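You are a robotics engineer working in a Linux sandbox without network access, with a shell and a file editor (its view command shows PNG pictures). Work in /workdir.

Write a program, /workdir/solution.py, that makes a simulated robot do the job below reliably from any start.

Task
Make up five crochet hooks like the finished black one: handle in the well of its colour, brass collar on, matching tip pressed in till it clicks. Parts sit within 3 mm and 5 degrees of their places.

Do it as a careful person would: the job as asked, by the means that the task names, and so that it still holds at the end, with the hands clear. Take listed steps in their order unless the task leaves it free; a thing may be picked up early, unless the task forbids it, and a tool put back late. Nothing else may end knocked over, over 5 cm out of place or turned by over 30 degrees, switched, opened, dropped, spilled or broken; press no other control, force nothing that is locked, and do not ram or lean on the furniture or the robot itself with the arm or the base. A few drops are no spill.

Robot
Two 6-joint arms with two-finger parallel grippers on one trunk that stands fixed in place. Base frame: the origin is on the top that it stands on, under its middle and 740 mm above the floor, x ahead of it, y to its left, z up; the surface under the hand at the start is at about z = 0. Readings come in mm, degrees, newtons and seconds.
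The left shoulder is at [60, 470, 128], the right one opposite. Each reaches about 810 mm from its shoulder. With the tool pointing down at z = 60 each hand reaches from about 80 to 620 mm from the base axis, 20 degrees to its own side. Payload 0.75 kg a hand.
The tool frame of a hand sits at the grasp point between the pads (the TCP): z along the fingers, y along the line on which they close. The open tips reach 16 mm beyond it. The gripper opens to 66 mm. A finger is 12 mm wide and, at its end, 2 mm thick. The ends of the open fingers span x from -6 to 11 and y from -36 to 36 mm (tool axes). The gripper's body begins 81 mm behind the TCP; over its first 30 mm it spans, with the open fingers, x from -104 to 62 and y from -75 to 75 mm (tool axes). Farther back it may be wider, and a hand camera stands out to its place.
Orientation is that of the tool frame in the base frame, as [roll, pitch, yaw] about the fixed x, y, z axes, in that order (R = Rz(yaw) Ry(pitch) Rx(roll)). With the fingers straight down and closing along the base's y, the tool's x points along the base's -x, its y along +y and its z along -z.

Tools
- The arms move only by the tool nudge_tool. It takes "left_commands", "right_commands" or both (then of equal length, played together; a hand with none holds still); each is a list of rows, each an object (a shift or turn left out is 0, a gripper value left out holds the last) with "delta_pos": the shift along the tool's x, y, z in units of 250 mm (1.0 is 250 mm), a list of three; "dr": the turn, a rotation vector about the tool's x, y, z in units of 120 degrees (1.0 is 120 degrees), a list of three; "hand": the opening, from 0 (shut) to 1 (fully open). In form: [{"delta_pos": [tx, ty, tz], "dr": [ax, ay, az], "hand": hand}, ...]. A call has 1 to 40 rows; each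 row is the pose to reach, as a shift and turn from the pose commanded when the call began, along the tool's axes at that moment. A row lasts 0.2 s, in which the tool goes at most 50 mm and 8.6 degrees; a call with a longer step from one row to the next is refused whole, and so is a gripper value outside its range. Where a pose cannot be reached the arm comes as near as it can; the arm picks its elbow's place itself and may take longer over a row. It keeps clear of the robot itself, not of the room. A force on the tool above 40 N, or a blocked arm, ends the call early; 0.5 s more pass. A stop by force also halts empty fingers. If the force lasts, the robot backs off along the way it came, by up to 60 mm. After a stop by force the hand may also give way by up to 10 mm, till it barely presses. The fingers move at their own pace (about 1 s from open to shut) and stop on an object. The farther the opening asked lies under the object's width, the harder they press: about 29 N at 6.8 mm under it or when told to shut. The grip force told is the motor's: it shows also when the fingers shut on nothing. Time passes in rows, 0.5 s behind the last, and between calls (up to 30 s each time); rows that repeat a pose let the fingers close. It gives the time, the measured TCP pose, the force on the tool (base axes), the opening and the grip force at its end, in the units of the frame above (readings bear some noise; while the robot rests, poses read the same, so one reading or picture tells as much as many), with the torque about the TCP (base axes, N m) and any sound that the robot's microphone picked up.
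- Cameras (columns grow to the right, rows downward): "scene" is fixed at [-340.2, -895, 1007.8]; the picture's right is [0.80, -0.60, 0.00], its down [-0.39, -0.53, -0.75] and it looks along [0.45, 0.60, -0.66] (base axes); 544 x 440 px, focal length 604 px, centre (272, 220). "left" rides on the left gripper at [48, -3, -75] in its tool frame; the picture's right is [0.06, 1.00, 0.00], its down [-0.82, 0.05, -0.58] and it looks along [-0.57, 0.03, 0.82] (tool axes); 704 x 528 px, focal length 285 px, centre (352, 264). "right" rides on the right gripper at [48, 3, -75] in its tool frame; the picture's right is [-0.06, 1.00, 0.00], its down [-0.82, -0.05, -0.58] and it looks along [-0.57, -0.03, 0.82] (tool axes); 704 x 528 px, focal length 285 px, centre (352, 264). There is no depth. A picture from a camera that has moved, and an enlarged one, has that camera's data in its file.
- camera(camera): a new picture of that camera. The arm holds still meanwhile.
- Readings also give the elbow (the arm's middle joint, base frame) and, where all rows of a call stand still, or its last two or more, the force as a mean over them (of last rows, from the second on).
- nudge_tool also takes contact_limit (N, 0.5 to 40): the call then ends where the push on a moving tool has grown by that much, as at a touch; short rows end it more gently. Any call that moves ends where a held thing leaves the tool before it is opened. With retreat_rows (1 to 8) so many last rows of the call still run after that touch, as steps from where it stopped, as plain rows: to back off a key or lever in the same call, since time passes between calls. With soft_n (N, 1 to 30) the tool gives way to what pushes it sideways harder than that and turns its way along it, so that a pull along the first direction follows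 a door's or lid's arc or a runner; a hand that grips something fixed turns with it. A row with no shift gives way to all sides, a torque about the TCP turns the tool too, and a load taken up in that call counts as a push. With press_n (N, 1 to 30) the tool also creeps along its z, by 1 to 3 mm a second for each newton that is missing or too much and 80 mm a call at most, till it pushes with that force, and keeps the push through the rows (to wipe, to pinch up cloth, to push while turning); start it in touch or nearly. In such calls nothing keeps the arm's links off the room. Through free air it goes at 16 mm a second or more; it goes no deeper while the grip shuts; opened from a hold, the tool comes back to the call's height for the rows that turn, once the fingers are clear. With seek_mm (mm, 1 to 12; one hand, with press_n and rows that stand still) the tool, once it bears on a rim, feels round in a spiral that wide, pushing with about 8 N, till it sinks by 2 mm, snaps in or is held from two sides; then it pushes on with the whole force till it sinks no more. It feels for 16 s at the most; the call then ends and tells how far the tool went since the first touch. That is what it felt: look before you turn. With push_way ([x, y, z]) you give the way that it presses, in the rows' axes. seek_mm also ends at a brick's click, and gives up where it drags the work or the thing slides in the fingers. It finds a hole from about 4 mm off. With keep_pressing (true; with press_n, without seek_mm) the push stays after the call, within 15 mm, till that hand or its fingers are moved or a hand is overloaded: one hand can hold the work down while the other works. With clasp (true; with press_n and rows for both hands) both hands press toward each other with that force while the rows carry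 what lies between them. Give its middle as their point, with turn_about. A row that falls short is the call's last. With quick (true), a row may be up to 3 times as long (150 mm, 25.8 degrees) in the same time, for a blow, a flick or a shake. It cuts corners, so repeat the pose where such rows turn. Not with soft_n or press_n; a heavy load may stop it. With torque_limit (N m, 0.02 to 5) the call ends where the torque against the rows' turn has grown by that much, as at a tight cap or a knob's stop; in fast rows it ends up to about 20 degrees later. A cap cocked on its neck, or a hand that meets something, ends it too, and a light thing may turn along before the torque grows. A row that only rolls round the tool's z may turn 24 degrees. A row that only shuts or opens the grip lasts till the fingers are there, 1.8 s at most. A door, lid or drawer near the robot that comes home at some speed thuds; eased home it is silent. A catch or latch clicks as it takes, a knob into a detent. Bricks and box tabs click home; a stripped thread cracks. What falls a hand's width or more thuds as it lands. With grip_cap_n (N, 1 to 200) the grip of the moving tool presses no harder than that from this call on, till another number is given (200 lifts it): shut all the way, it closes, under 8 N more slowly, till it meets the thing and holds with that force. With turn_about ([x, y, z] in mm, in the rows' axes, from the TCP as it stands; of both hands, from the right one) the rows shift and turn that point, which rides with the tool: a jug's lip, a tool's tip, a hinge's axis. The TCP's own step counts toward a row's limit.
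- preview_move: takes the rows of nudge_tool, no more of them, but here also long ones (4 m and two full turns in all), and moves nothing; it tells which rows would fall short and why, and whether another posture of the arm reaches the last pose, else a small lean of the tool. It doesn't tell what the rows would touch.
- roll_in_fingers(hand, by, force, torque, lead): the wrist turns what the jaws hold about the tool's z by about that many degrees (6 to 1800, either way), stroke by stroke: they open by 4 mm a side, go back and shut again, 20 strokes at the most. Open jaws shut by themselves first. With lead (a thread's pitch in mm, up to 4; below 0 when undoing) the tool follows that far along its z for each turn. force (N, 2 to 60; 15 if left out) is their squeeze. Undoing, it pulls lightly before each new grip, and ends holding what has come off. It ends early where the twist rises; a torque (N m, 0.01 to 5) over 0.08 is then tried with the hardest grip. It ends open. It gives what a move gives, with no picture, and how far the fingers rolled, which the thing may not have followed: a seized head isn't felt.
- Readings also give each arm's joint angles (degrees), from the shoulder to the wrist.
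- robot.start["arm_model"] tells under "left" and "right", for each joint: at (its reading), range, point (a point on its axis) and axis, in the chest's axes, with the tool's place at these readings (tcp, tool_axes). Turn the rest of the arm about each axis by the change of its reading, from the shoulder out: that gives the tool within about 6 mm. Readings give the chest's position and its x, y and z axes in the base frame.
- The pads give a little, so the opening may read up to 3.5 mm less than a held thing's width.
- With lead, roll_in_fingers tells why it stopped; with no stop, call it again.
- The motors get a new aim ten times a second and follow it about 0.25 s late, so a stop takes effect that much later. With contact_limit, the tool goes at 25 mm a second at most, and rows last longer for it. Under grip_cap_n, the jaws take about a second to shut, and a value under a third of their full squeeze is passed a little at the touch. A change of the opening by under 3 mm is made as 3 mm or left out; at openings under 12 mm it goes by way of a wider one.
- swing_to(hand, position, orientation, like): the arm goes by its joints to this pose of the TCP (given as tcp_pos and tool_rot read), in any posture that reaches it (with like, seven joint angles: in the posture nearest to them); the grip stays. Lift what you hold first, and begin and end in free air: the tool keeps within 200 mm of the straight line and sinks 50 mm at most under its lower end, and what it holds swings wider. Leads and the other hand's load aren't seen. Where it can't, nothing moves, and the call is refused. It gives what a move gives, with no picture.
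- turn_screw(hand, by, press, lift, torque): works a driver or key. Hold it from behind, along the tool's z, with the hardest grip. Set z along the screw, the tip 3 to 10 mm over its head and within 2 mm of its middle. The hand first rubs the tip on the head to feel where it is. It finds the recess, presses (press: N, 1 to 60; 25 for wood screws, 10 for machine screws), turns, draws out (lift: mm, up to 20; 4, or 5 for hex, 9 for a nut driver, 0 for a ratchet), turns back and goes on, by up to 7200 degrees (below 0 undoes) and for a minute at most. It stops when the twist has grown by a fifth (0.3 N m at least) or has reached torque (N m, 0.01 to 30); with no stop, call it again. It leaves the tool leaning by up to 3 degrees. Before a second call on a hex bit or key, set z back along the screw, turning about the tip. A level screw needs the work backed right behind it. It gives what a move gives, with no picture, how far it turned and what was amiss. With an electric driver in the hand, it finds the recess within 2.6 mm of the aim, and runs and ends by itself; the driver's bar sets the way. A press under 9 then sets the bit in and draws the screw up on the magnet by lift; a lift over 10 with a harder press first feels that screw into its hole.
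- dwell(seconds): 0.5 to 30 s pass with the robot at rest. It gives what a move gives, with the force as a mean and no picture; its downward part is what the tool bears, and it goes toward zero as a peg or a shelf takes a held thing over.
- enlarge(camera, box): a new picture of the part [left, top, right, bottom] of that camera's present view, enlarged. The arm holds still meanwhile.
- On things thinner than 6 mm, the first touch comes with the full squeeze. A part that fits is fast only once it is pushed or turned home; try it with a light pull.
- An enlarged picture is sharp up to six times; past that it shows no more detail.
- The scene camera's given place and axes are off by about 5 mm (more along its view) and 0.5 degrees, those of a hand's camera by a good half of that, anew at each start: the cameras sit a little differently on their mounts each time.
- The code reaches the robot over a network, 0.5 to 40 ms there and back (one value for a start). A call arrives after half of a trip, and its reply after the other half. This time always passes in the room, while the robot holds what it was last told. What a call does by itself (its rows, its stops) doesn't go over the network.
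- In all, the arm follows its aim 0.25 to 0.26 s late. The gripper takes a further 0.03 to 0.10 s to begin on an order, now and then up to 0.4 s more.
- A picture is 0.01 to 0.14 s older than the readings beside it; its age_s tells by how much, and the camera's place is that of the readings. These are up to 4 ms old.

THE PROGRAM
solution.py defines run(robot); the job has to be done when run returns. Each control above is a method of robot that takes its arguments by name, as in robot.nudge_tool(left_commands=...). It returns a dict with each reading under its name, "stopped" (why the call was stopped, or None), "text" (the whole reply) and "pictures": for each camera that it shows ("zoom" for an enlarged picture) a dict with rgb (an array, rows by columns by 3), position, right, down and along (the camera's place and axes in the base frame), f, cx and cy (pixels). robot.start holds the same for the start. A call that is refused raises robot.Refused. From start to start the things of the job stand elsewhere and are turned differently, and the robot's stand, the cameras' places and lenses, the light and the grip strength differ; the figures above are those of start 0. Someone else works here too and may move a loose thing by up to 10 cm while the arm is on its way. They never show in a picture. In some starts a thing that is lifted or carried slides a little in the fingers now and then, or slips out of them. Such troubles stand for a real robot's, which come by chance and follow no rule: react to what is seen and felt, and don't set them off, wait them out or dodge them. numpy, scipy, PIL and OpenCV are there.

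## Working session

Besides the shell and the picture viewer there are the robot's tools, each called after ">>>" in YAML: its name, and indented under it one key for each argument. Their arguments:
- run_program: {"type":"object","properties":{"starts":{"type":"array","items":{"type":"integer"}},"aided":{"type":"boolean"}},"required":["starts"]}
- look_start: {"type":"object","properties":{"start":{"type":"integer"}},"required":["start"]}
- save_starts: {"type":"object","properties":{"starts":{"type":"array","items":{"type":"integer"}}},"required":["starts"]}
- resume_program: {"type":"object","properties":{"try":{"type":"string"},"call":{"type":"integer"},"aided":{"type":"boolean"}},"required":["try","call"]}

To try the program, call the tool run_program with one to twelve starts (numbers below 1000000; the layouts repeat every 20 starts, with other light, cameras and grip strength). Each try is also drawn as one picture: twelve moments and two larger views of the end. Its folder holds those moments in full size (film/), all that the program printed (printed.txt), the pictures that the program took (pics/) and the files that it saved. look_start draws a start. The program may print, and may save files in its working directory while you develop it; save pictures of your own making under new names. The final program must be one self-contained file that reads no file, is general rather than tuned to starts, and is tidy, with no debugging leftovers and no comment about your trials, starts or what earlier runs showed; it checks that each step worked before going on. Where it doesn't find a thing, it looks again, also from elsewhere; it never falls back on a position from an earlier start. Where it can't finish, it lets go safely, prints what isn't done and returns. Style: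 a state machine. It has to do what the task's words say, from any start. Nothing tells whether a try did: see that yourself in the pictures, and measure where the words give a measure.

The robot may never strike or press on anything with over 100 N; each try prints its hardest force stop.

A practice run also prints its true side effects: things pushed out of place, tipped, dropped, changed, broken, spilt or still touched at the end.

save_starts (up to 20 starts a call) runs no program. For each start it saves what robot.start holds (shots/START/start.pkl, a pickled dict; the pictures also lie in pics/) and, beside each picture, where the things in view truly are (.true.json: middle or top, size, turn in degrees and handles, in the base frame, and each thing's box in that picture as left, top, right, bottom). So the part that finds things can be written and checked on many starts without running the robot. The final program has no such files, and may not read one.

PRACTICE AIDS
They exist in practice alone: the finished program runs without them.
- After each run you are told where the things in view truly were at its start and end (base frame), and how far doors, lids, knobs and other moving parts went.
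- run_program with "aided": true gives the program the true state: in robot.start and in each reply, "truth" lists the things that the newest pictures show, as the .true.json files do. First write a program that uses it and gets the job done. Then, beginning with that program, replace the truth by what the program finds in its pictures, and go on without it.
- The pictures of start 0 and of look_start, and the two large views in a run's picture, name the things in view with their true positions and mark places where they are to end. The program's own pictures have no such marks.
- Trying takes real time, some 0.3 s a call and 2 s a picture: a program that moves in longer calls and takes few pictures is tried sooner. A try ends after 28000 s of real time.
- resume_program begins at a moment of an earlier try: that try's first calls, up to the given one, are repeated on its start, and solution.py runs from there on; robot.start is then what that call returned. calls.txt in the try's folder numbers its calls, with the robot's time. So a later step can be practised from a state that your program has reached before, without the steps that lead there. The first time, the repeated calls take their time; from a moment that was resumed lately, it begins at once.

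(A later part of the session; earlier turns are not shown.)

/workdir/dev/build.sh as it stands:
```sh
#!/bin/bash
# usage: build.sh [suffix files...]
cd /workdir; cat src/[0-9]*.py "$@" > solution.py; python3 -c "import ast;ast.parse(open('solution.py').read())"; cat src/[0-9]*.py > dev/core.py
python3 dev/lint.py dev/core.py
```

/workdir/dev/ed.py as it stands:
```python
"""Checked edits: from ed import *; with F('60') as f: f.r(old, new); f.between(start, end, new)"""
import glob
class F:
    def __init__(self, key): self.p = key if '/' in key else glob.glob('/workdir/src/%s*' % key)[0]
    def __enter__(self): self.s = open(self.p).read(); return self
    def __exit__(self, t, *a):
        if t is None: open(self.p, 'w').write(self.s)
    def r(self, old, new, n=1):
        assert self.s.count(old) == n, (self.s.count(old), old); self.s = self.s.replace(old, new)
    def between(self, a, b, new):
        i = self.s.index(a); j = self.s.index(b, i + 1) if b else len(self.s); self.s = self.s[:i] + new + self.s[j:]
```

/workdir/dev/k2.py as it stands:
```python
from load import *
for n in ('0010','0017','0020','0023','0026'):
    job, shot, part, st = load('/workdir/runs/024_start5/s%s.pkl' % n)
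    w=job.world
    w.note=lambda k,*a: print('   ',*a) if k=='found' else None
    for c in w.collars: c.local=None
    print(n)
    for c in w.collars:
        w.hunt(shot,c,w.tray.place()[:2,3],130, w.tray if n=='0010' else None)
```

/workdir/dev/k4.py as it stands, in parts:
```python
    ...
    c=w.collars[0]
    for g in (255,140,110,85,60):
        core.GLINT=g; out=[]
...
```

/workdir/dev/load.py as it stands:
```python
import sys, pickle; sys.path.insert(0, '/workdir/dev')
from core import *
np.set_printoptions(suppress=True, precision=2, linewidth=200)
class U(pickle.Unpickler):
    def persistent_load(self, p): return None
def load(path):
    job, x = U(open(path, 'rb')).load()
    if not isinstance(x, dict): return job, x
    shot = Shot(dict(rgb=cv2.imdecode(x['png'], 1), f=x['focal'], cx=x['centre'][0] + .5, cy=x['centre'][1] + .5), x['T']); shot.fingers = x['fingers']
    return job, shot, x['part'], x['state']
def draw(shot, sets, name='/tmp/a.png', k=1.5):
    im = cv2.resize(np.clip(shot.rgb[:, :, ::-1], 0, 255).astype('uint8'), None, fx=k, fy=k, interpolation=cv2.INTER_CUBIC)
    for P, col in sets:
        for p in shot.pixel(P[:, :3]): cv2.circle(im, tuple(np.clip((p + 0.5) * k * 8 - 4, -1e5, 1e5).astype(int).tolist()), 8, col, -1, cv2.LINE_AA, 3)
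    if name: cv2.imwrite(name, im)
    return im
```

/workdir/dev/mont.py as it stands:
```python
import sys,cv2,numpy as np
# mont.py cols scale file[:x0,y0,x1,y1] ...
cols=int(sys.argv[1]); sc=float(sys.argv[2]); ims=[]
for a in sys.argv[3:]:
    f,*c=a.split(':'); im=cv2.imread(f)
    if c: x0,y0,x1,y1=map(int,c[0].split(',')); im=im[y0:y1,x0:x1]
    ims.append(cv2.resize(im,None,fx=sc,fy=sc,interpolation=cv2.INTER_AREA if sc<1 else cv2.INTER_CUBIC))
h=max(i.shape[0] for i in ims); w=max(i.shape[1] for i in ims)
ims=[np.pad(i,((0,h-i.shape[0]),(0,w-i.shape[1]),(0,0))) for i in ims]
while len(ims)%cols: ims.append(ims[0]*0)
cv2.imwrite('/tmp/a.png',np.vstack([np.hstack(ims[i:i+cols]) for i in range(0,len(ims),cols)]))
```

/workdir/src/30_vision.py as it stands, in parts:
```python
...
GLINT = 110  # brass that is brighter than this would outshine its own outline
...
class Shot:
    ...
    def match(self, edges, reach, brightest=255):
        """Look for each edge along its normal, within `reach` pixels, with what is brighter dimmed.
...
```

```bash
cd /workdir/dev; python3 - <<'E'
from ed import *
with F('50') as f:
    f.r("""shot.match(edges, reach, GLINT if part.kind == "collar" else 255)""","""shot.match(edges, reach, shiny=part.kind == "collar")""")
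with F('30') as f:
    f.r("def match(self, edges, reach, brightest=255):","def match(self, edges, reach, shiny=False):")
    f.r('''within `reach` pixels, with what is brighter dimmed.
''','''within `reach` pixels.
''')
    f.r("""        rgb *= brightest / np.maximum(rgb.max(-1, keepdims=True), brightest)
""","""        if shiny:  # glints on brass would outshine its outline, so they are tinted and dimmed
            rgb *= 1 - np.clip((rgb[..., 1:2] - 190) / 50, 0, 1) * [0, 0.2, 0.6]
            rgb *= GLINT / np.maximum(rgb.max(-1, keepdims=True), GLINT)
""")
    f.r('''GLINT = 110  # brass that is brighter than this would outshine its own outline
''','''GLINT = 110
''')
E
./build.sh dev/dbg.py; sed -i 's/(255,140,110,85,60)/(140,110,95)/' k4.py; python3 k4.py | cut -c1-170 | head -22
```

```text
0010 140   0.0  -0.4 ±0.0 s0.96 |   0.0  -0.2 ±0.0 s1.00 |   0.0  -0.1 ±0.0 s0.89 |   0.1  -0.0 ±0.0 s0.98 |   0.1   0.4 ±0.0 s1.00
0010 110   0.0  -0.4 ±0.0 s1.00 |   0.1  -0.3 ±0.0 s0.98 |   0.1  -0.2 ±0.0 s0.96 |   0.1   0.1 ±0.0 s1.00 |   0.2   0.4 ±0.0 s1.00
0010 95   0.0  -0.4 ±0.0 s1.00 |   0.1  -0.3 ±0.0 s0.96 |   0.1  -0.2 ±0.0 s0.98 |   0.1   0.1 ±0.0 s1.00 |   0.3   0.3 ±0.0 s1.00
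0017 140   0.3  -0.3 ±0.0 s0.96 |   0.3  -0.1 ±0.0 s0.87 |   0.2  -0.0 ±0.0 s0.94 |   0.1   0.3 ±0.0 s0.80 |   0.2   0.2 ±0.0 s0.96
0017 110   0.3  -0.3 ±0.0 s0.96 |   0.2  -0.2 ±0.0 s0.96 |   0.3  -0.0 ±0.0 s0.98 |   0.1   0.4 ±0.0 s0.91 |   0.2   0.3 ±0.0 s0.96
0017 95   0.3  -0.4 ±0.0 s0.96 |   0.3  -0.3 ±0.0 s0.98 |   0.4   0.0 ±0.0 s0.98 |   0.2   0.4 ±0.0 s0.96 |   0.3   0.3 ±0.0 s0.96
0020 140   0.2  -0.3 ±0.0 s1.00 |   0.3  -0.1 ±0.0 s0.91 |   0.1   0.0 ±0.0 s0.96 |   0.1   0.2 ±0.0 s1.00 |   0.2   0.3 ±0.0 s0.89
0020 110   0.2  -0.4 ±0.0 s0.98 |   0.3  -0.1 ±0.0 s0.96 |   0.1  -0.0 ±0.0 s1.00 |   0.3   0.0 ±0.0 s1.00 |   0.3   0.3 ±0.0 s0.87
0020 95   0.2  -0.3 ±0.0 s1.00 |   0.3  -0.2 ±0.0 s0.96 |   0.2  -0.1 ±0.0 s1.00 |   0.4   0.0 ±0.0 s1.00 |   0.4   0.3 ±0.0 s0.89
0026 140  -0.4  -0.1 ±0.0 s1.00 |  -0.3   0.1 ±0.0 s0.98 |  -0.3   0.2 ±0.0 s0.96 |  -0.2   0.3 ±0.0 s0.96 |  -0.1   0.3 ±0.0 s1.00
0026 110  -0.3  -0.1 ±0.0 s1.00 |  -0.1   0.0 ±0.0 s0.98 |  -0.1   0.2 ±0.0 s1.00 |  -0.1   0.3 ±0.0 s1.00 |  -0.0   0.4 ±0.0 s1.00
0026 95  -0.2  -0.1 ±0.0 s1.00 |  -0.1   0.0 ±0.0 s1.00 |  -0.1   0.1 ±0.0 s1.00 |  -0.0   0.3 ±0.0 s1.00 |   0.0   0.4 ±0.0 s1.00
0334 appro  -0.0   1.5  -0.0 s0.93 |  -0.0   1.6  -0.0 s0.98 |  -0.0   1.6   0.0 s1.00
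0336 appro   0.3  -0.1   0.0 s0.89 |   0.3  -0.0   0.0 s0.89 |   0.3  -0.0   0.0 s0.91
0338 appro  -0.5   0.2   0.0 s0.82 |  -0.4   0.2   0.0 s0.88 |  -0.1   0.0   0.0 s0.89
0345 take   0.1  -0.2  -2.4 s1.00 |   0.1  -0.2  -2.3 s1.00 |   0.1  -0.2  -2.1 s1.00
0349 line_   0.1  -0.0  -0.5 s1.00 |   0.1  -0.0  -0.7 s0.93 |   0.1  -0.0  -0.7 s0.96
0352 line_   0.1  -0.0  -0.6 s1.00 |   0.0  -0.0  -0.4 s1.00 |  -0.1  -0.0  -0.1 s0.96
0367 check  -0.3  -0.3   0.0 s0.93 |  -0.3  -0.3   0.0 s0.86 |  -0.3  -0.3   0.0 s0.86
0370 appro  -0.2  -0.2   0.0 s0.96 |  -0.1  -0.1   0.0 s0.96 |  -0.2  -0.1   0.0 s0.93
0372 appro  -0.2   0.2  -0.0 s0.87 |  -0.2   0.1   0.0 s0.89 |  -0.2   0.1  -0.0 s0.91
0374 appro   0.4  -0.4   0.0 s0.85 |   0.3  -0.4   0.0 s0.85 |   0.3  -0.3  -0.0 s0.87
```

```bash
cd /workdir/dev; python3 - <<'E'
from ed import *
with F('50') as f:
    f.r("""shiny=part.kind == "collar")""","""shiny=part.kind == "collar" and T[2, 3] < floor + 15)""")
with F('30') as f:
    f.r("GLINT = 110\n","")
    f.r("rgb *= GLINT / np.maximum(rgb.max(-1, keepdims=True), GLINT)","rgb *= 110 / np.maximum(rgb.max(-1, keepdims=True), 110)")
E
./build.sh dev/dbg.py; python3 k2.py | cut -c1-110 | head -13; df -h /workdir | tail -1; du -sh ../runs
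```

```text
0010
    brass collar [ 225.15 -619.58   25.  ] [0.   0.01 1.  ] [1.3, 1.26, 1.28, 1.3, 1.3, 1.14]
    brass collar [ 256.22 -478.51   25.  ] [ 0. -0.  1.] [1.26, 1.28, 1.3, 1.3]
    brass collar [ 266.58 -431.32   25.  ] [-0. -0.  1.] [1.26, 1.28, 1.3]
    brass collar [ 245.88 -525.64   25.  ] [-0.  0.  1.] [1.26, 1.28]
    brass collar [ 235.51 -572.59   25.  ] [-0.  0.  1.] [1.26]
0017
    brass collar [ 244.14 -524.41   25.  ] [-0.01  0.    1.  ] [1.26, 1.26, 1.28, 1.28, 1.26, 1.23]
    brass collar [ 235.35 -571.79   25.  ] [0. 0. 1.] [1.26, 1.26, 1.28, 1.26, 1.23]
    brass collar [ 261.54 -429.7    25.  ] [-0. -0.  1.] [1.26, 1.26, 1.26, 1.23]
    brass collar [ 226.63 -619.09   25.  ] [0. 0. 1.] [1.26, 1.26, 1.23, 0.91, 0.91]
    brass collar [ 252.73 -476.82   25.  ] [ 0.   -0.01  1.  ] [1.23]
0020
/dev/vda        252G  5.5G   76G   7% /
4.0G	../runs
```

>>> run_program:
  starts: [1016,1017,1018,1019,1008,1011,1013,1000]
  aided: true

```text
start 1016: the program ran to its end; ended at 872 s after 630 calls; force stops 0; side effects: none; picture: runs/025_start1016/film.png
truly, at the start (base frame, mm): hook stand middle [329.0, -80.0, 20.0], turned -168.0 degrees; hook handle middle [377.0, 200.0, 57.0], turned -80.0 degrees; brass collar middle [261.0, -311.0, 25.0], turned -91.0 degrees; hook handle middle [283.0, 213.0, 57.0], turned -80.0 degrees; brass collar middle [260.0, -359.0, 25.0], turned -91.0 degrees; hook handle middle [305.0, 95.0, 57.0], turned -80.0 degrees; brass collar middle [259.0, -407.0, 25.0], turned -91.0 degrees; hook handle middle [388.0, 141.0, 57.0], turned -80.0 degrees; brass collar middle [259.0, -455.0, 25.0], turned -91.0 degrees; hook handle middle [294.0, 154.0, 57.0], turned -80.0 degrees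; brass collar middle [258.0, -503.0, 25.0], turned -91.0 degrees; hook tip middle [324.0, -408.0, 46.0], turned -91.0 degrees; hook tip middle [379.0, -444.0, 46.0], turned -91.0 degrees; hook tip middle [324.0, -478.0, 46.0], turned -91.0 degrees; hook tip middle [325.0, -338.0, 46.0], turned -91.0 degrees; hook tip middle [380.0, -374.0, 46.0], turned -91.0 degrees
truly, at the end (base frame, mm): hook stand middle [329.0, -80.0, 20.0], turned -168.0 degrees; hook handle middle [449.0, -68.0, 62.0], turned -86.0 degrees; brass collar middle [403.0, -77.0, 107.0], turned -70.0 degrees; hook handle middle [402.0, -77.0, 62.0], turned -72.0 degrees; brass collar middle [355.0, -87.0, 107.0], turned -31.0 degrees; hook handle middle [355.0, -87.0, 62.0], turned -69.0 degrees; brass collar middle [308.0, -96.0, 107.0], turned -24.0 degrees; hook handle middle [308.0, -97.0, 62.0], turned -117.0 degrees; brass collar middle [261.0, -106.0, 107.0], turned -53.0 degrees; hook handle middle [261.0, -106.0, 62.0], turned -106.0 degrees; brass collar middle [449.0, -68.0, 107.0], turned -52.0 degrees; hook tip middle [449.0, -68.0, 140.0], turned -167.0 degrees; hook tip middle [402.0, -77.0, 140.0], turned -168.0 degrees; hook tip middle [355.0, -87.0, 140.0], turned -167.0 degrees; hook tip middle [308.0, -97.0, 140.0], turned -168.0 degrees; hook tip middle [261.0, -106.0, 140.0], turned -168.0 degrees

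start 1017: the program ran to its end; ended at 926 s after 606 calls; force stops 0; side effects: none; picture: runs/025_start1017/film.png
truly, at the start (base frame, mm): hook stand middle [347.0, -143.0, 20.0], turned 177.0 degrees; hook handle middle [394.0, 216.0, 57.0], turned -88.0 degrees; brass collar middle [285.0, -301.0, 25.0], turned -99.0 degrees; hook handle middle [303.0, 243.0, 57.0], turned -88.0 degrees; brass collar middle [277.0, -349.0, 25.0], turned -99.0 degrees; hook handle middle [307.0, 123.0, 57.0], turned -88.0 degrees; brass collar middle [270.0, -396.0, 25.0], turned -99.0 degrees; hook handle middle [396.0, 156.0, 57.0], turned -88.0 degrees; brass collar middle [262.0, -443.0, 25.0], turned -99.0 degrees; hook handle middle [305.0, 183.0, 57.0], turned -88.0 degrees; brass collar middle [255.0, -491.0, 25.0], turned -99.0 degrees; hook tip middle [334.0, -406.0, 46.0], turned -99.0 degrees; hook tip middle [383.0, -449.0, 46.0], turned -99.0 degrees; hook tip middle [323.0, -475.0, 46.0], turned -99.0 degrees; hook tip middle [345.0, -337.0, 46.0], turned -99.0 degrees; hook tip middle [394.0, -380.0, 46.0], turned -99.0 degrees
truly, at the end (base frame, mm): hook stand middle [348.0, -143.0, 20.0], turned 177.0 degrees; hook handle middle [467.0, -161.0, 62.0], turned -120.0 degrees; brass collar middle [468.0, -161.0, 107.0], turned -73.0 degrees; hook handle middle [419.0, -159.0, 62.0], turned -138.0 degrees; brass collar middle [419.0, -159.0, 107.0], turned -53.0 degrees; hook handle middle [371.0, -156.0, 62.0], turned -85.0 degrees; brass collar middle [269.0, -396.0, 25.0], turned -99.0 degrees; hook handle middle [396.0, 156.0, 57.0], turned -88.0 degrees; brass collar middle [370.0, -156.0, 107.0], turned -33.0 degrees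; hook handle middle [275.0, -151.0, 62.0], turned -39.0 degrees; brass collar middle [275.0, -152.0, 107.0], turned -76.0 degrees; hook tip middle [467.0, -162.0, 140.0], turned 178.0 degrees; hook tip middle [419.0, -159.0, 140.0], turned 176.0 degrees; hook tip middle [371.0, -156.0, 140.0], turned 176.0 degrees; hook tip middle [344.0, -337.0, 46.0], turned -99.0 degrees; hook tip middle [275.0, -151.0, 140.0], turned 178.0 degrees
approach: the blue handle is not where it was
approach: the blue handle is not where it was
approach: the blue handle is not where it was
approach: the blue handle is not where it was
approach: the blue handle is not where it was
approach: the blue handle is not where it was
approach: the blue handle is not where it was
approach: the blue handle is not where it was
approach: the blue handle is not where it was
approach: the blue handle is not where it was
line_up: the red tip has moved in the fingers
line_up: the red tip has moved in the fingers
not done: the handle of the blue hook
not done: the collar of the blue hook
not done: the tip of the blue hook

start 1018: the program ran to its end; ended at 1370 s after 1071 calls; force stops 0; side effects: none; picture: runs/025_start1018/film.png
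truly, at the start (base frame, mm): hook stand middle [289.0, -182.0, 20.0], turned -2.0 degrees; hook handle middle [322.0, 188.0, 57.0], turned -85.0 degrees; brass collar middle [228.0, -366.0, 25.0], turned -91.0 degrees; hook handle middle [229.0, 210.0, 57.0], turned -85.0 degrees; brass collar middle [227.0, -414.0, 25.0], turned -91.0 degrees; hook handle middle [239.0, 91.0, 57.0], turned -85.0 degrees; brass collar middle [226.0, -462.0, 25.0], turned -91.0 degrees; hook handle middle [327.0, 128.0, 57.0], turned -85.0 degrees; brass collar middle [225.0, -510.0, 25.0], turned -91.0 degrees; hook handle middle [234.0, 150.0, 57.0], turned -85.0 degrees; brass collar middle [224.0, -558.0, 25.0], turned -91.0 degrees; hook tip middle [291.0, -463.0, 46.0], turned -91.0 degrees; hook tip middle [345.0, -499.0, 46.0], turned -91.0 degrees; hook tip middle [289.0, -533.0, 46.0], turned -91.0 degrees; hook tip middle [292.0, -393.0, 46.0], turned -91.0 degrees; hook tip middle [347.0, -429.0, 46.0], turned -91.0 degrees
truly, at the end (base frame, mm): hook stand middle [289.0, -182.0, 20.0], turned -2.0 degrees; hook handle middle [169.0, -166.0, 62.0], turned -147.0 degrees; brass collar middle [265.0, -169.0, 107.0], turned -41.0 degrees; hook handle middle [217.0, -168.0, 62.0], turned -124.0 degrees; brass collar middle [218.0, -168.0, 107.0], turned -36.0 degrees; hook handle middle [265.0, -169.0, 62.0], turned -102.0 degrees; hook handle middle [313.0, -171.0, 62.0], turned -122.0 degrees; brass collar middle [169.0, -166.0, 107.0], turned -2.0 degrees; hook handle middle [361.0, -172.0, 62.0], turned -81.0 degrees; hook tip middle [169.0, -165.0, 140.0], turned -4.0 degrees; hook tip middle [217.0, -168.0, 140.0], turned -2.0 degrees; hook tip middle [265.0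, -169.0, 140.0], turned -1.0 degrees; hook tip middle [313.0, -171.0, 140.0], turned -2.0 degrees; hook tip middle [361.0, -172.0, 140.0], turned -2.0 degrees; hook tip board middle [280.0, -463.0, 10.0], turned -91.0 degrees; finished crochet hook middle [409.0, -174.0, 95.0], turned -2.0 degrees
insert: the brass collar is stuck on its way in
enter: the brass collar does not go in
enter: the brass collar does not go in
lay_down: had to lay the brass collar down

start 1019: the program ran to its end; ended at 912 s after 667 calls; force stops 0; side effects: none; picture: runs/025_start1019/film.png
truly, at the start (base frame, mm): hook stand middle [325.0, -200.0, 20.0], turned -116.0 degrees; hook handle middle [366.0, 144.0, 57.0], turned -84.0 degrees; brass collar middle [257.0, -435.0, 25.0], turned -94.0 degrees; hook handle middle [274.0, 165.0, 57.0], turned -84.0 degrees; brass collar middle [253.0, -483.0, 25.0], turned -94.0 degrees; hook handle middle [285.0, 46.0, 57.0], turned -84.0 degrees; brass collar middle [249.0, -531.0, 25.0], turned -94.0 degrees; hook handle middle [372.0, 84.0, 57.0], turned -84.0 degrees; brass collar middle [246.0, -579.0, 25.0], turned -94.0 degrees; hook handle middle [280.0, 105.0, 57.0], turned -84.0 degrees; brass collar middle [242.0, -627.0, 25.0], turned -94.0 degrees; hook tip middle [314.0, -536.0, 46.0], turned -94.0 degrees; hook tip middle [366.0, -575.0, 46.0], turned -94.0 degrees; hook tip middle [309.0, -606.0, 46.0], turned -94.0 degrees; hook tip middle [319.0, -466.0, 46.0], turned -94.0 degrees; hook tip middle [372.0, -505.0, 46.0], turned -94.0 degrees
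truly, at the end (base frame, mm): hook stand middle [326.0, -200.0, 20.0], turned -116.0 degrees; hook handle middle [389.0, -97.0, 62.0], turned -172.0 degrees; brass collar middle [389.0, -97.0, 107.0], turned -68.0 degrees; hook handle middle [368.0, -140.0, 62.0], turned -150.0 degrees; brass collar middle [368.0, -139.0, 107.0], turned -105.0 degrees; hook handle middle [346.0, -183.0, 62.0], turned -149.0 degrees; brass collar middle [346.0, -184.0, 107.0], turned -71.0 degrees; hook handle middle [325.0, -226.0, 62.0], turned 124.0 degrees; brass collar middle [325.0, -226.0, 107.0], turned -77.0 degrees; hook handle middle [304.0, -269.0, 62.0], turned 134.0 degrees; brass collar middle [305.0, -269.0, 107.0], turned -13.0 degrees; hook tip middle [390.0, -97.0, 140.0], turned -116.0 degrees; hook tip middle [368.0, -140.0, 140.0], turned -116.0 degrees; hook tip middle [346.0, -183.0, 140.0], turned -113.0 degrees; hook tip middle [326.0, -226.0, 140.0], turned -117.0 degrees; hook tip middle [305.0, -269.0, 140.0], turned -116.0 degrees
approach: the brass collar is not where it was
line_up: the green tip has moved in the fingers

start 1008: the program ran to its end; ended at 1081 s after 790 calls; force stops 0; side effects: none; picture: runs/025_start1008/film.png
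truly, at the start (base frame, mm): hook stand middle [330.0, -154.0, 20.0], turned 165.0 degrees; hook handle middle [367.0, 193.0, 57.0], turned -102.0 degrees; brass collar middle [270.0, -313.0, 25.0], turned -93.0 degrees; hook handle middle [286.0, 241.0, 57.0], turned -102.0 degrees; brass collar middle [268.0, -361.0, 25.0], turned -93.0 degrees; hook handle middle [261.0, 124.0, 57.0], turned -102.0 degrees; brass collar middle [265.0, -409.0, 25.0], turned -93.0 degrees; hook handle middle [355.0, 134.0, 57.0], turned -102.0 degrees; brass collar middle [263.0, -456.0, 25.0], turned -93.0 degrees; hook handle middle [273.0, 182.0, 57.0], turned -102.0 degrees; brass collar middle [260.0, -504.0, 25.0], turned -93.0 degrees; hook tip middle [330.0, -412.0, 46.0], turned -93.0 degrees; hook tip middle [383.0, -450.0, 46.0], turned -93.0 degrees; hook tip middle [326.0, -482.0, 46.0], turned -93.0 degrees; hook tip middle [334.0, -342.0, 46.0], turned -93.0 degrees; hook tip middle [387.0, -380.0, 46.0], turned -93.0 degrees
truly, at the end (base frame, mm): hook stand middle [330.0, -154.0, 20.0], turned 166.0 degrees; hook handle middle [443.0, -196.0, 62.0], turned -128.0 degrees; brass collar middle [397.0, -183.0, 107.0], turned -94.0 degrees; hook handle middle [397.0, -184.0, 62.0], turned 176.0 degrees; brass collar middle [351.0, -171.0, 107.0], turned -61.0 degrees; hook handle middle [351.0, -172.0, 62.0], turned -92.0 degrees; brass collar middle [303.0, -160.0, 107.0], turned -55.0 degrees; hook handle middle [304.0, -160.0, 62.0], turned -103.0 degrees; brass collar middle [257.0, -148.0, 107.0], turned -78.0 degrees; hook handle middle [258.0, -148.0, 62.0], turned -33.0 degrees; brass collar middle [444.0, -195.0, 107.0], turned -4.0 degrees; hook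 tip middle [444.0, -195.0, 140.0], turned 166.0 degrees; hook tip middle [397.0, -183.0, 140.0], turned 165.0 degrees; hook tip middle [351.0, -172.0, 140.0], turned 167.0 degrees; hook tip middle [304.0, -160.0, 140.0], turned 165.0 degrees; hook tip middle [258.0, -147.0, 140.0], turned 163.0 degrees

start 1011: the program ran to its end; ended at 987 s after 711 calls; force stops 0; side effects: none; picture: runs/025_start1011/film.png
truly, at the start (base frame, mm): hook stand middle [360.0, -91.0, 20.0], turned 148.0 degrees; hook handle middle [381.0, 194.0, 57.0], turned -94.0 degrees; brass collar middle [265.0, -338.0, 25.0], turned -96.0 degrees; hook handle middle [294.0, 231.0, 57.0], turned -94.0 degrees; brass collar middle [260.0, -386.0, 25.0], turned -96.0 degrees; hook handle middle [285.0, 111.0, 57.0], turned -94.0 degrees; brass collar middle [255.0, -434.0, 25.0], turned -96.0 degrees; hook handle middle [377.0, 134.0, 57.0], turned -94.0 degrees; brass collar middle [251.0, -482.0, 25.0], turned -96.0 degrees; hook handle middle [289.0, 171.0, 57.0], turned -94.0 degrees; brass collar middle [246.0, -529.0, 25.0], turned -96.0 degrees; hook tip middle [320.0, -441.0, 46.0], turned -96.0 degrees; hook tip middle [371.0, -481.0, 46.0], turned -96.0 degrees; hook tip middle [313.0, -510.0, 46.0], turned -96.0 degrees; hook tip middle [327.0, -371.0, 46.0], turned -96.0 degrees; hook tip middle [378.0, -412.0, 46.0], turned -96.0 degrees
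truly, at the end (base frame, mm): hook stand middle [361.0, -90.0, 20.0], turned 149.0 degrees; hook handle middle [457.0, -162.0, 62.0], turned -136.0 degrees; brass collar middle [376.0, -112.0, 107.0], turned -66.0 degrees; hook handle middle [416.0, -137.0, 62.0], turned -172.0 degrees; brass collar middle [457.0, -162.0, 107.0], turned -79.0 degrees; hook handle middle [375.0, -112.0, 62.0], turned -108.0 degrees; brass collar middle [417.0, -137.0, 107.0], turned -74.0 degrees; hook handle middle [334.0, -88.0, 62.0], turned -90.0 degrees; brass collar middle [293.0, -62.0, 107.0], turned -96.0 degrees; hook handle middle [293.0, -63.0, 62.0], turned -71.0 degrees; brass collar middle [334.0, -88.0, 107.0], turned -16.0 degrees; hook tip middle [458.0, -162.0, 140.0], turned 139.0 degrees; hook tip middle [416.0, -137.0, 140.0], turned 147.0 degrees; hook tip middle [375.0, -112.0, 140.0], turned 149.0 degrees; hook tip middle [334.0, -88.0, 140.0], turned 148.0 degrees; hook tip middle [293.0, -63.0, 140.0], turned 148.0 degrees
line_up: the red tip has moved in the fingers

start 1013: the program ran to its end; ended at 1158 s after 887 calls; force stops 0; side effects: none; picture: runs/025_start1013/film.png
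truly, at the start (base frame, mm): hook stand middle [269.0, -129.0, 20.0], turned -128.0 degrees; hook handle middle [394.0, 206.0, 57.0], turned -91.0 degrees; brass collar middle [263.0, -336.0, 25.0], turned -86.0 degrees; hook handle middle [304.0, 238.0, 57.0], turned -91.0 degrees; brass collar middle [267.0, -383.0, 25.0], turned -86.0 degrees; hook handle middle [302.0, 118.0, 57.0], turned -91.0 degrees; brass collar middle [270.0, -431.0, 25.0], turned -86.0 degrees; hook handle middle [393.0, 146.0, 57.0], turned -91.0 degrees; brass collar middle [274.0, -479.0, 25.0], turned -86.0 degrees; hook handle middle [303.0, 178.0, 57.0], turned -91.0 degrees; brass collar middle [278.0, -527.0, 25.0], turned -86.0 degrees; hook tip middle [335.0, -426.0, 46.0], turned -86.0 degrees; hook tip middle [393.0, -457.0, 46.0], turned -86.0 degrees; hook tip middle [340.0, -496.0, 46.0], turned -86.0 degrees; hook tip middle [330.0, -357.0, 46.0], turned -86.0 degrees; hook tip middle [387.0, -387.0, 46.0], turned -86.0 degrees
truly, at the end (base frame, mm): hook stand middle [270.0, -129.0, 20.0], turned -129.0 degrees; hook handle middle [355.0, -44.0, 62.0], turned -112.0 degrees; brass collar middle [325.0, -81.0, 107.0], turned -2.0 degrees; hook handle middle [325.0, -81.0, 62.0], turned -163.0 degrees; brass collar middle [355.0, -44.0, 107.0], turned -16.0 degrees; hook handle middle [294.0, -118.0, 62.0], turned -130.0 degrees; brass collar middle [294.0, -118.0, 107.0], turned 6.0 degrees; hook handle middle [264.0, -156.0, 62.0], turned -50.0 degrees; brass collar middle [264.0, -156.0, 107.0], turned 43.0 degrees; hook handle middle [235.0, -193.0, 62.0], turned 23.0 degrees; brass collar middle [235.0, -193.0, 107.0], turned 18.0 degrees; hook tip middle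 [355.0, -43.0, 140.0], turned -126.0 degrees; hook tip middle [325.0, -81.0, 140.0], turned -128.0 degrees; hook tip middle [294.0, -118.0, 140.0], turned -124.0 degrees; hook tip middle [265.0, -155.0, 140.0], turned -124.0 degrees; hook tip middle [235.0, -193.0, 140.0], turned -128.0 degrees
line_up: the blue tip has moved in the fingers
line_up: the green tip has moved in the fingers
line_up: the green tip has moved in the fingers

start 1000: the program ran to its end; ended at 869 s after 639 calls; force stops 0; side effects: none; picture: runs/025_start1000/film.png
truly, at the start (base frame, mm): hook stand middle [258.0, -5.0, 20.0], turned -11.0 degrees; hook handle middle [363.0, 209.0, 57.0], turned -99.0 degrees; brass collar middle [261.0, -327.0, 25.0], turned -82.0 degrees; hook handle middle [279.0, 254.0, 57.0], turned -99.0 degrees; brass collar middle [268.0, -374.0, 25.0], turned -82.0 degrees; hook handle middle [260.0, 135.0, 57.0], turned -99.0 degrees; brass collar middle [274.0, -422.0, 25.0], turned -82.0 degrees; hook handle middle [353.0, 150.0, 57.0], turned -99.0 degrees; brass collar middle [281.0, -469.0, 25.0], turned -82.0 degrees; hook handle middle [269.0, 194.0, 57.0], turned -99.0 degrees; brass collar middle [288.0, -517.0, 25.0], turned -82.0 degrees; hook tip middle [339.0, -413.0, 46.0], turned -82.0 degrees; hook tip middle [398.0, -440.0, 46.0], turned -82.0 degrees; hook tip middle [349.0, -482.0, 46.0], turned -82.0 degrees; hook tip middle [329.0, -343.0, 46.0], turned -82.0 degrees; hook tip middle [388.0, -370.0, 46.0], turned -82.0 degrees
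truly, at the end (base frame, mm): hook stand middle [258.0, -5.0, 20.0], turned -11.0 degrees; hook handle middle [142.0, 29.0, 62.0], turned -170.0 degrees; brass collar middle [143.0, 29.0, 107.0], turned -47.0 degrees; hook handle middle [189.0, 20.0, 62.0], turned -140.0 degrees; brass collar middle [189.0, 21.0, 107.0], turned -18.0 degrees; hook handle middle [236.0, 11.0, 62.0], turned -126.0 degrees; brass collar middle [236.0, 12.0, 107.0], turned -35.0 degrees; hook handle middle [283.0, 2.0, 62.0], turned -128.0 degrees; brass collar middle [283.0, 2.0, 107.0], turned -22.0 degrees; hook handle middle [330.0, -7.0, 62.0], turned -112.0 degrees; brass collar middle [330.0, -8.0, 107.0], turned -27.0 degrees; hook tip middle [142.0, 30.0, 140.0], turned -11.0 degrees; hook tip middle [189.0, 20.0, 140.0], turned -11.0 degrees; hook tip middle [236.0, 11.0, 140.0], turned -10.0 degrees; hook tip middle [283.0, 2.0, 140.0], turned -8.0 degrees; hook tip middle [330.0, -7.0, 140.0], turned -10.0 degrees
```

```bash
cd /workdir/dev; python3 sum.py 025; grep -n "blue handle" ../runs/025_start1017/log.txt | grep -v STATE | head -30 | cut -c1-150
```

```text
start1000 ? l:yH l:rH l:gH l:bH l:pH r:bCx2 r:bC r:bC r:bCx3 r:bC r:pTs r:bTs r:gTs r:yTs r:rTs
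start1008 r:gH r:bH l:rH r:rH l:yH r:yH l:pH r:pH r:bC r:bCx2{2,13} r:bC r:bCx2 r:bCx11 r:pT{6deg}s r:bTs r:gTs r:yTs r:rTs
start1011 r:gH l:bH l:rH r:rH l:yH r:yH l:pH r:pH r:bC r:bC r:bC r:bC r:bC r:pTs r:bTs r:gTs r:yTs r:rT{6deg}s <the red tip has moved in the fingers>
start1013 l:rH l:gH l:yH l:bH r:bH l:pH r:pH r:bCx7 r:bCx3 r:bC r:bCx7 r:bCx5 r:pTs r:bT{-16deg}s <the blue tip has moved in the fingers> r:gT{14deg}{-6deg}s <the green tip has moved in the fingers> <the green tip has moved in the fingers> r:yTs r:rT{3,11}s
start1016 r:gH l:bH l:pH l:rH r:rH l:yH r:bC r:bC r:bCx2 r:bC r:bC r:pTs r:bTs r:gTs r:yT~s r:rT~s
start1017 r:gH l:bHx0 <the blue handle is not where it was> l:bHx0 <the blue handle is not where it was> l:bHx0 <the blue handle is not where it was> l:bHx0 <the blue handle is not where it was> l:bHx0 <the blue handle is not where it was> l:bHx0 <the blue handle is not where it was> l:bHx0 <the blue handle is not where it was> l:bHx0 <the blue handle is not where it was> l:bHx0 <the blue handle is not where it was> l:bHx0 <the blue handle is not where it was> l:rH r:rH l:pH r:pH l:yH r:yH r:bC r:bC r:bCx2 r:bC r:pTs r:gTs r:yTs r:rT{10deg}~~{-6deg}{-6deg}s <the red tip has moved in the fingers> <the red tip has moved in the fingers>
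start1018 r:gH r:pH l:rH l:bH r:bH l:yH r:yH r:bCx2 r:bC r:bC r:bCx4 r:bCx25 <the brass collar is stuck on its way in> <the brass collar does not go in> <the brass collar does not go in> <had to lay the brass collar down> ? r:bCx3 r:pTx3s r:bTs r:gTs r:yTs r:rTx3s
start1019 r:gH r:pH r:bH l:rH r:rH l:yH r:yH r:bCx2 r:bC r:bC r:bC r:bCx0 <the brass collar is not where it was> r:bC r:pTs r:bTs r:gT{-6deg}s <the green tip has moved in the fingers> r:yTs r:rTs
31:   fit v0006.jpg blue handle share 1.0 58 bias -0.2 [ 0.04 -0.07 -0.13] [-0.15  0.16 -0.  ]
32:   fit v0006.jpg blue handle share 0.6 75 bias -0.97 [ 0.32 -0.38 -0.2 ] [-0.38 -0.09 -0.  ]
33:   fit v0006.jpg blue handle share 0.59 56 bias -0.4 [ 0.42 -3.74 -0.12] [-1.16 -0.41 -0.  ]
34:   fit v0006.jpg blue handle share 0.36 74 bias -0.55 [ 0.5  -1.18 -0.07] [-0.91  0.02 -0.  ]
35:   fit v0006.jpg blue handle share 0.31 55 bias -1.22 [ 4.38 -0.19 -0.05] [ 0.89 -0.23 -0.  ]
36:   fit v0006.jpg blue handle share 0.31 55 bias -1.22 [ 4.38 -0.19 -0.05] [ 0.89 -0.23 -0.  ]
37:   fit v0006.jpg blue handle share 0.31 42 bias 1.43 [-10.43   2.99   0.03] [ 0.04 -0.21  0.  ]
38:   found blue handle [390.93 159.17  57.  ] [0. 0. 1.] [1.54]
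158:   plan left blue handle blue 12.68 [ 0.57 -0.15 -0.81]
164:   fit v0053.jpg blue handle share 0.13 54 bias -0.07 [-1.15  2.14 -0.01] [ 0.72 -0.24  0.  ]
165:   fit v0053.jpg blue handle share 1.0 56 bias -0.12 [-1.89  1.39 -0.49] [ 0.41  0.05 -0.  ]
166:   fit v0053.jpg blue handle share 0.2 50 bias -3.09 [-0.86  1.18 -0.58] [ 0.63 -0.1  -0.  ]
167:   fit v0053.jpg blue handle share 0.28 50 bias 0.06 [-1.43 -0.72 -0.03] [0.04 0.23 0.31]
168:   fit v0053.jpg blue handle share 0.33 52 bias -0.03 [ 0.37  0.35 -0.16] [0.15 0.86 0.2 ]
169:   fit v0053.jpg blue handle share 0.25 57 bias 0.6 [-1.75  0.44 -0.02] [ 0.08  0.44 -0.75]
170:   fit v0053.jpg blue handle share 0.23 81 bias -0.29 [-1.03 -1.09  0.1 ] [ 0.05 -0.29  0.  ]
171:   fit v0053.jpg blue handle share 0.35 40 bias 1.29 [0.8  0.62 0.18] [-0.04 -0.23  0.06]
172:   fit v0053.jpg blue handle share 0.25 48 bias 0.88 [-2.29  0.19 -0.  ] [0.1  0.28 0.55]
173:   fit v0053.jpg blue handle share 0.37 46 bias 1.03 [2.75 0.86 0.11] [ 0.    0.01 -1.28]
174:   fit v0053.jpg blue handle share 0.3 57 bias 0.19 [-1.21  1.82  0.  ] [ 0.08  0.14 -0.22]
175:   fit v0053.jpg blue handle share 0.4 42 bias 0.07 [1.63 1.4  0.03] [ 0.02  0.26 -3.65]
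176:   fit v0053.jpg blue handle share 0.33 52 bias -0.25 [-0.19  1.21 -0.09] [-0.01  0.48  1.86]
177:   found blue handle [401.41 169.24  57.  ] [ 0.   -0.01  1.  ] [1.54]
178:   TROUBLE the blue handle is not where it was
182:   plan left blue handle blue 12.68 [ 0.15 -0.57 -0.81]
186:   fit v0056.jpg blue handle share 0.38 56 bias -0.29 [-1.29 -2.3  -0.42] [-0.71 -0.12 -0.  ]
187:   fit v0056.jpg blue handle share 0.98 57 bias 0.21 [-0.38  3.86  0.72] [0.5  0.07 0.  ]
188:   fit v0056.jpg blue handle share 0.47 55 bias -1.27 [-2.3   1.69 -0.63] [-0.12  0.68 -0.  ]
189:   fit v0056.jpg blue handle share 0.26 53 bias 0.68 [-0.45  3.33  0.16] [-0.36 -0.07  1.92]
190:   fit v0056.jpg blue handle share 0.34 65 bias -0.09 [-0.92  1.61 -0.2 ] [ 1.11  0.37 -1.41]
```

```bash
cd /workdir/dev; sed -n 156,260p ../runs/025_start1017/log.txt | grep -v " fit v.*share 0.[1-4]" | cut -c1-220; python3 mont.py 2 0.6 ../runs/025_start1017/v0053.jpg ../runs/025_start1017/v0056.jpg ../runs/025_start1017/v0059.jpg ../runs/025_start1017/v0006.jpg
```

```text
   fit v0048.jpg green handle share 0.95 57 bias 0.06 [-0.08 -0.25  0.09] [-0.7  -0.02 -0.  ]
   STATE choose ('right', 'green handle') call 48
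   plan left blue handle blue 12.68 [ 0.57 -0.15 -0.81]
   STATE approach ('left', 'blue handle') call 48
   travel right 541.81 [18.79 73.  ]
    mv r t 92.3 n 22 at [ 332.39 -516.99  266.05] lag [ 0.18  1.39  0.66 -0.09 -0.2   0.15] F [ 1.  -0.3 -7. ] w 31.7 0.0   
   travel left 484.63 [73.   41.03]
    mv l t 98.0 n 23 at [391.07 165.7  158.51] lag [ 0.03 -0.04  0.26  0.19  0.24 -0.37] F [ 0.4 -0.5  6.2] w 34.9 0.1   
   fit v0053.jpg blue handle share 1.0 56 bias -0.12 [-1.89  1.39 -0.49] [ 0.41  0.05 -0.  ]
   found blue handle [401.41 169.24  57.  ] [ 0.   -0.01  1.  ] [1.54]
   TROUBLE the blue handle is not where it was
   STATE recover ('left', 'blue handle') call 53
    mv l t 102.0 n 9 at [390.34 164.82 189.67] lag [-0.05  1.96  0.57 -0.24  0.29 -0.2 ] F [ 0.2  0.4 -7.7] w 34.9 0.0   
   STATE choose None call 54
   plan left blue handle blue 12.68 [ 0.15 -0.57 -0.81]
   STATE approach ('left', 'blue handle') call 54
   travel left 246.77 [64.69 36.44]
    mv l t 111.3 n 18 at [400.42 174.02 158.39] lag [0.   0.05 0.18 0.03 0.15 0.36] F [ 1.5 -0.8  4.3] w 34.9 0.1   
   fit v0056.jpg blue handle share 0.98 57 bias 0.21 [-0.38  3.86  0.72] [0.5  0.07 0.  ]
   found blue handle [401.09 162.16  57.  ] [ 0.   -0.01  1.  ] [1.53]
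   TROUBLE the blue handle is not where it was
   STATE recover ('left', 'blue handle') call 56
    mv l t 115.9 n 9 at [400.52 174.59 189.5 ] lag [-0.05  1.74  1.03  0.17 -0.38 -0.  ] F [-0.5 -0.6 -7.6] w 34.9 0.0   
   STATE choose None call 57
   plan left blue handle blue 12.61 [ 0.57 -0.15 -0.81]
   STATE approach ('left', 'blue handle') call 57
   travel left 242.62 [65.59 36.28]
    mv l t 126.3 n 18 at [396.77 162.54 158.92] lag [ 0.01  0.16 -0.13 -0.22  0.6   0.09] F [ 2.7 -1.1  5.5] w 34.9 0.1   
   fit v0059.jpg blue handle share 1.0 55 bias -0.08 [-1.72  1.4  -0.37] [0.35 0.15 0.  ]
   fit v0059.jpg blue handle share 0.53 38 bias 0.33 [-0.92  2.48  0.13] [-0.01 -0.33 -2.77]
   fit v0059.jpg blue handle share 0.5 40 bias 1.08 [-2.25  1.97  0.07] [-0.01 -0.25 -4.26]
   found blue handle [401.   169.25  57.  ] [ 0.   -0.01  1.  ] [1.52]
   TROUBLE the blue handle is not where it was
   STATE recover ('left', 'blue handle') call 59
    mv l t 130.2 n 9 at [396.73 161.52 189.88] lag [-0.05  1.84  0.91  0.04 -0.21 -0.55] F [ 0.7  0.2 -7.1] w 34.9 0.1   
   STATE choose None call 60
   plan left blue handle blue 12.69 [ 0.15 -0.57 -0.81]
   STATE approach ('left', 'blue handle') call 60
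   travel left 243.28 [64.54 36.39]
    mv l t 141.0 n 18 at [400.65 173.34 158.2 ] lag [-0.11  0.16 -0.01  0.19  0.27 -0.18] F [ 1.3 -1.5  5.2] w 34.9 0.1   
   fit v0062.jpg blue handle share 1.0 57 bias 0.22 [-0.11  2.45  0.69] [0.35 0.08 0.  ]
   found blue handle [400.97 162.38  57.  ] [ 0.   -0.01  1.  ] [1.55]
   TROUBLE the blue handle is not where it was
   STATE recover ('left', 'blue handle') call 62
    mv l t 145.3 n 9 at [401.04 174.5  189.21] lag [-0.13  1.71  1.01  0.27 -0.38 -0.07] F [ 0.3 -0.8 -7.2] w 34.9 0.0   
   STATE choose None call 63
   plan left blue handle blue 12.64 [ 0.57 -0.15 -0.81]
   STATE approach ('left', 'blue handle') call 63
   travel left 242.17 [65.12 36.35]
    mv l t 155.8 n 18 at [396.38 162.02 158.81] lag [-0.12  0.3  -0.3  -0.05  0.74 -0.  ] F [-0.9 -0.3  3. ] w 34.9 0.1   
   fit v0065.jpg blue handle share 1.0 55 bias -0.1 [-1.31  1.22 -0.42] [ 0.41  0.22 -0.  ]
```

View /tmp/a.png

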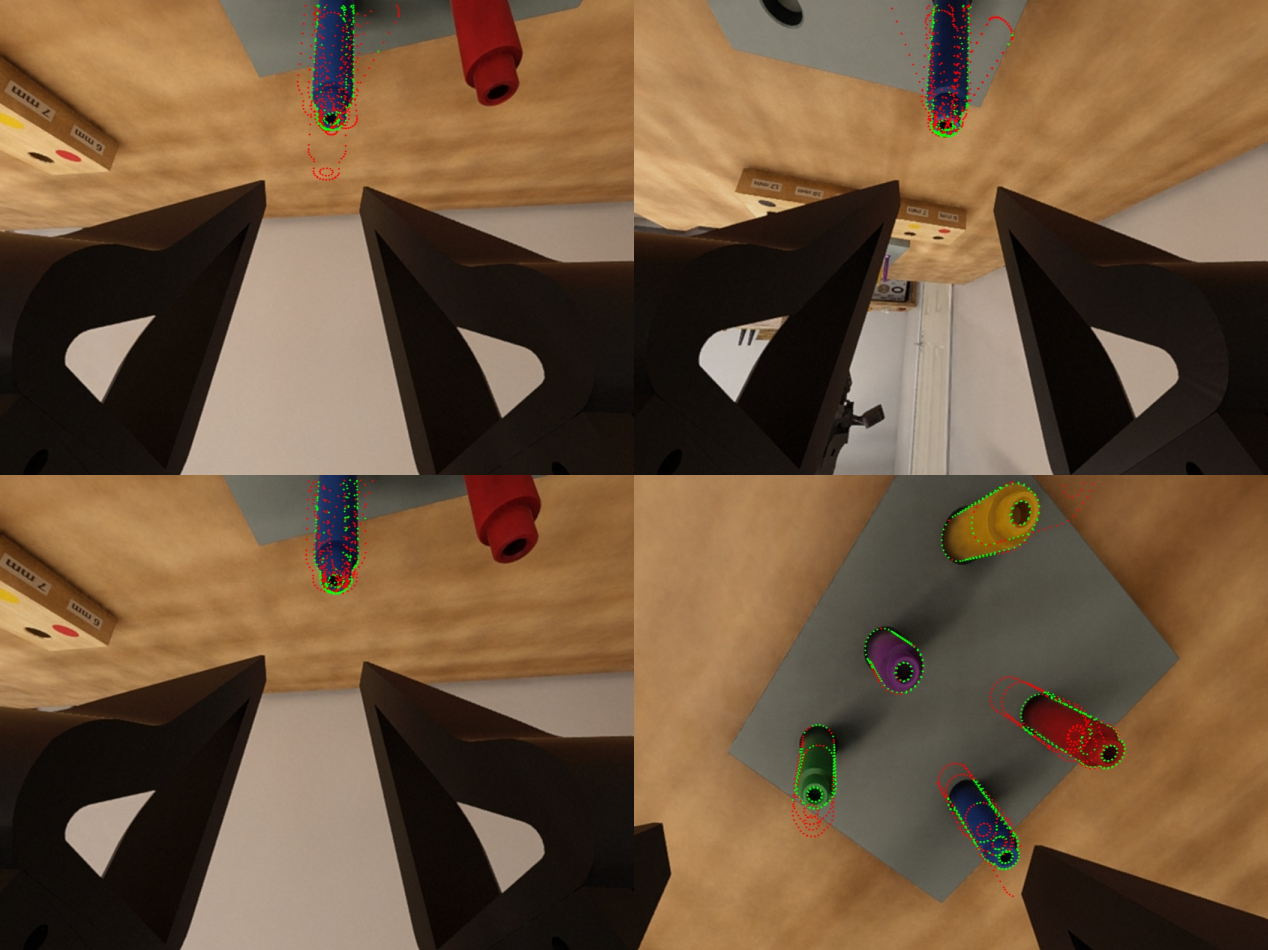

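```bash
cd /workdir/dev; cat ent.py; python3 ent.py 025_start1018 "brass collar" 4 | cut -c1-200 | head -90
```

```text
import sys,re
f,pat,nth=sys.argv[1],sys.argv[2],int(sys.argv[3]) if len(sys.argv)>3 else 0
k=-1;row=[]
for l in open('/workdir/runs/%s/log.txt'%f):
    if 'STATE approach' in l: on=pat in l; k+=on
    if 'STATE' in l or 'held' in l or 'TROUBLE' in l:
        if row: print('   ',' '.join(row)); row=[]
    if k!=nth or not on: continue
    if 'STATE' in l and ('line_up' in l or 'insert' in l): print(l.split()[1],l.split()[-1])
    if l.strip().startswith('held'): print('  ',l.strip())
    if l.strip().startswith('fit') and 'handle' in l and 'handle' not in pat: print('  ',l.strip()[:110])
    if l.strip().startswith(('left','pressed')):
        v=re.search(r'\[(.*?)\]',l)[1].split(); row.append('(%.1f %.1f|%.1f)'%tuple(map(float,v)))
   held brass collar [ 2.05 -0.12 10.64] [ 0.01  0.   -1.  ]
line_up 451
   held brass collar [ 2.02 -0.12 12.2 ] [ 0.  0. -1.]
   fit v0453.jpg red handle share 0.92 49 bias -0.05 [ 0.11 -0.31 -0.24] [ 0.37 -0.02  0.  ]
   held brass collar [ 2.02 -0.12 12.2 ] [ 0.  0. -1.]
   fit v0456.jpg red handle share 0.89 35 bias -0.2 [ 0.07 -0.29 -0.42] [ 0.16 -0.04 -0.  ]
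    (0.2 0.3|13.5) (-0.3 -1.0|10.5) (0.1 0.6|10.3) (0.4 1.6|9.5) (-0.7 -1.3|7.8)
insert 466
    (-0.8 -1.2|7.8) (-0.8 -1.0|7.8) (-0.8 -0.7|7.7) (-0.9 -1.0|7.3) (-1.4 -2.8|5.8) (-1.4 -2.2|5.2) (-0.6 -0.6|5.1)
   held brass collar [ 2.46 -0.2   9.3 ] [ 0.36  0.01 -0.93]
line_up 478
   held brass collar [ 2.46 -0.2   9.3 ] [ 0.36  0.01 -0.93]
   fit v0480.jpg red handle share 0.96 23 bias 0.24 [-0.76 -1.2  -0.04] [ 1.  -0.5 -0. ]
   held brass collar [ 2.46 -0.2   9.3 ] [ 0.36  0.01 -0.93]
    (-0.2 -0.1|14.4) (-0.2 -0.4|11.8) (0.5 1.2|10.5) (-0.1 -0.2|10.4)
    (-0.3 0.5|15.1) (-0.1 0.1|11.0) (0.0 0.1|10.5)
line_up 497
   held brass collar [ 2.46 -0.2   9.3 ] [ 0.36  0.01 -0.93]
   held brass collar [ 2.46 -0.2   9.3 ] [ 0.36  0.01 -0.93]
    (-0.3 -0.1|14.4) (-0.6 -0.6|10.7) (-0.2 -0.2|10.5)
    (0.1 0.9|14.4) (0.1 0.9|10.9) (0.1 1.0|10.7)
line_up 516
   held brass collar [ 2.46 -0.2   9.3 ] [ 0.36  0.01 -0.93]
   held brass collar [ 2.46 -0.2   9.3 ] [ 0.36  0.01 -0.93]
    (-0.6 -0.7|14.4) (-0.4 0.3|12.2) (-0.6 0.1|10.5) (-0.6 0.1|10.4)
    (0.2 0.1|15.1) (1.7 -0.0|11.0) (1.2 0.5|10.5)
line_up 532
   held brass collar [ 2.46 -0.2   9.3 ] [ 0.36  0.01 -0.93]
   held brass collar [ 2.46 -0.2   9.3 ] [ 0.36  0.01 -0.93]
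    (-0.2 0.7|14.7) (-0.1 1.1|12.2) (-0.1 1.2|10.4) (-0.1 1.1|10.4)
    (-0.0 0.3|14.9) (-0.4 -0.3|11.5) (-0.6 -0.8|10.7)
line_up 554
   held brass collar [ 2.46 -0.2   9.3 ] [ 0.36  0.01 -0.93]
   held brass collar [ 2.46 -0.2   9.3 ] [ 0.36  0.01 -0.93]
    (0.8 0.5|12.3) (1.3 1.2|10.5) (0.8 0.3|10.3)
    (-1.4 0.5|14.7) (-1.4 0.5|12.3) (-1.2 0.6|10.8) (-0.9 0.8|10.7)
line_up 577
   held brass collar [ 2.46 -0.2   9.3 ] [ 0.36  0.01 -0.93]
   held brass collar [ 2.46 -0.2   9.3 ] [ 0.36  0.01 -0.93]
    (0.7 -1.2|13.0) (1.2 -1.6|10.3) (0.7 -0.8|10.2) (0.6 -0.7|10.1) (0.5 -0.4|9.9)
    (0.2 1.1|14.5) (0.5 1.2|10.8) (0.4 0.2|10.4)
   held brass collar [ 2.46 -0.2   9.3 ] [ 0.36  0.01 -0.93]
line_up 603
   held brass collar [ 2.46 -0.2   9.3 ] [ 0.36  0.01 -0.93]
   held brass collar [ 2.46 -0.2   9.3 ] [ 0.36  0.01 -0.93]
    (-1.4 -0.9|13.6) (-1.1 -0.6|10.5) (-0.8 -0.8|10.2) (-0.4 -0.9|10.0) (-0.3 -0.8|10.0)
    (1.6 0.1|14.5) (1.2 -0.3|10.6) (1.3 -0.2|10.2) (1.3 -0.2|10.1) (1.7 0.1|9.4)
line_up 624
   held brass collar [ 2.96 -0.22  8.63] [ 0.38  0.02 -0.92]
   held brass collar [ 2.96 -0.22  8.63] [ 0.38  0.02 -0.92]
    (-0.7 1.6|13.6) (-0.3 0.5|10.9) (-0.4 -0.1|10.4)
    (0.3 -1.4|14.8) (0.6 -1.7|10.4) (-0.0 -2.3|10.3)
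line_up 642
   held brass collar [ 2.96 -0.22  8.63] [ 0.38  0.02 -0.92]
   held brass collar [ 2.96 -0.22  8.63] [ 0.38  0.02 -0.92]
    (1.2 0.4|13.6) (1.6 1.2|10.6) (1.7 1.4|10.4)
    (-1.8 0.2|15.1) (-2.2 0.0|12.1) (-0.9 -1.7|11.7)
line_up 665
   held brass collar [ 2.96 -0.22  8.63] [ 0.38  0.02 -0.92]
   held brass collar [ 2.96 -0.22  8.63] [ 0.38  0.02 -0.92]
    (1.5 -0.9|14.1) (1.2 -1.0|11.9) (0.6 -2.3|11.7)
    (0.2 1.9|15.2) (-0.1 1.5|12.0) (-0.0 1.6|11.9)
line_up 684
   held brass collar [ 2.96 -0.22  8.63] [ 0.38  0.02 -0.92]
   held brass collar [ 2.96 -0.22  8.63] [ 0.38  0.02 -0.92]
    (-0.9 -0.7|13.5) (-1.0 -0.7|11.7) (-0.7 -0.9|11.6)
    (2.1 1.1|14.3) (2.3 1.7|11.7) (1.6 0.2|11.7)
line_up 704
   held brass collar [ 2.96 -0.22  8.63] [ 0.38  0.02 -0.92]
   held brass collar [ 2.96 -0.22  8.63] [ 0.38  0.02 -0.92]
    (-1.4 1.2|14.7) (-1.8 0.2|12.1) (-1.4 0.2|11.9)
    (0.7 -1.7|14.3) (0.1 -1.4|12.1) (-0.1 -1.4|12.0)
   held brass collar [ 2.96 -0.22  8.63] [ 0.38  0.02 -0.92]
```

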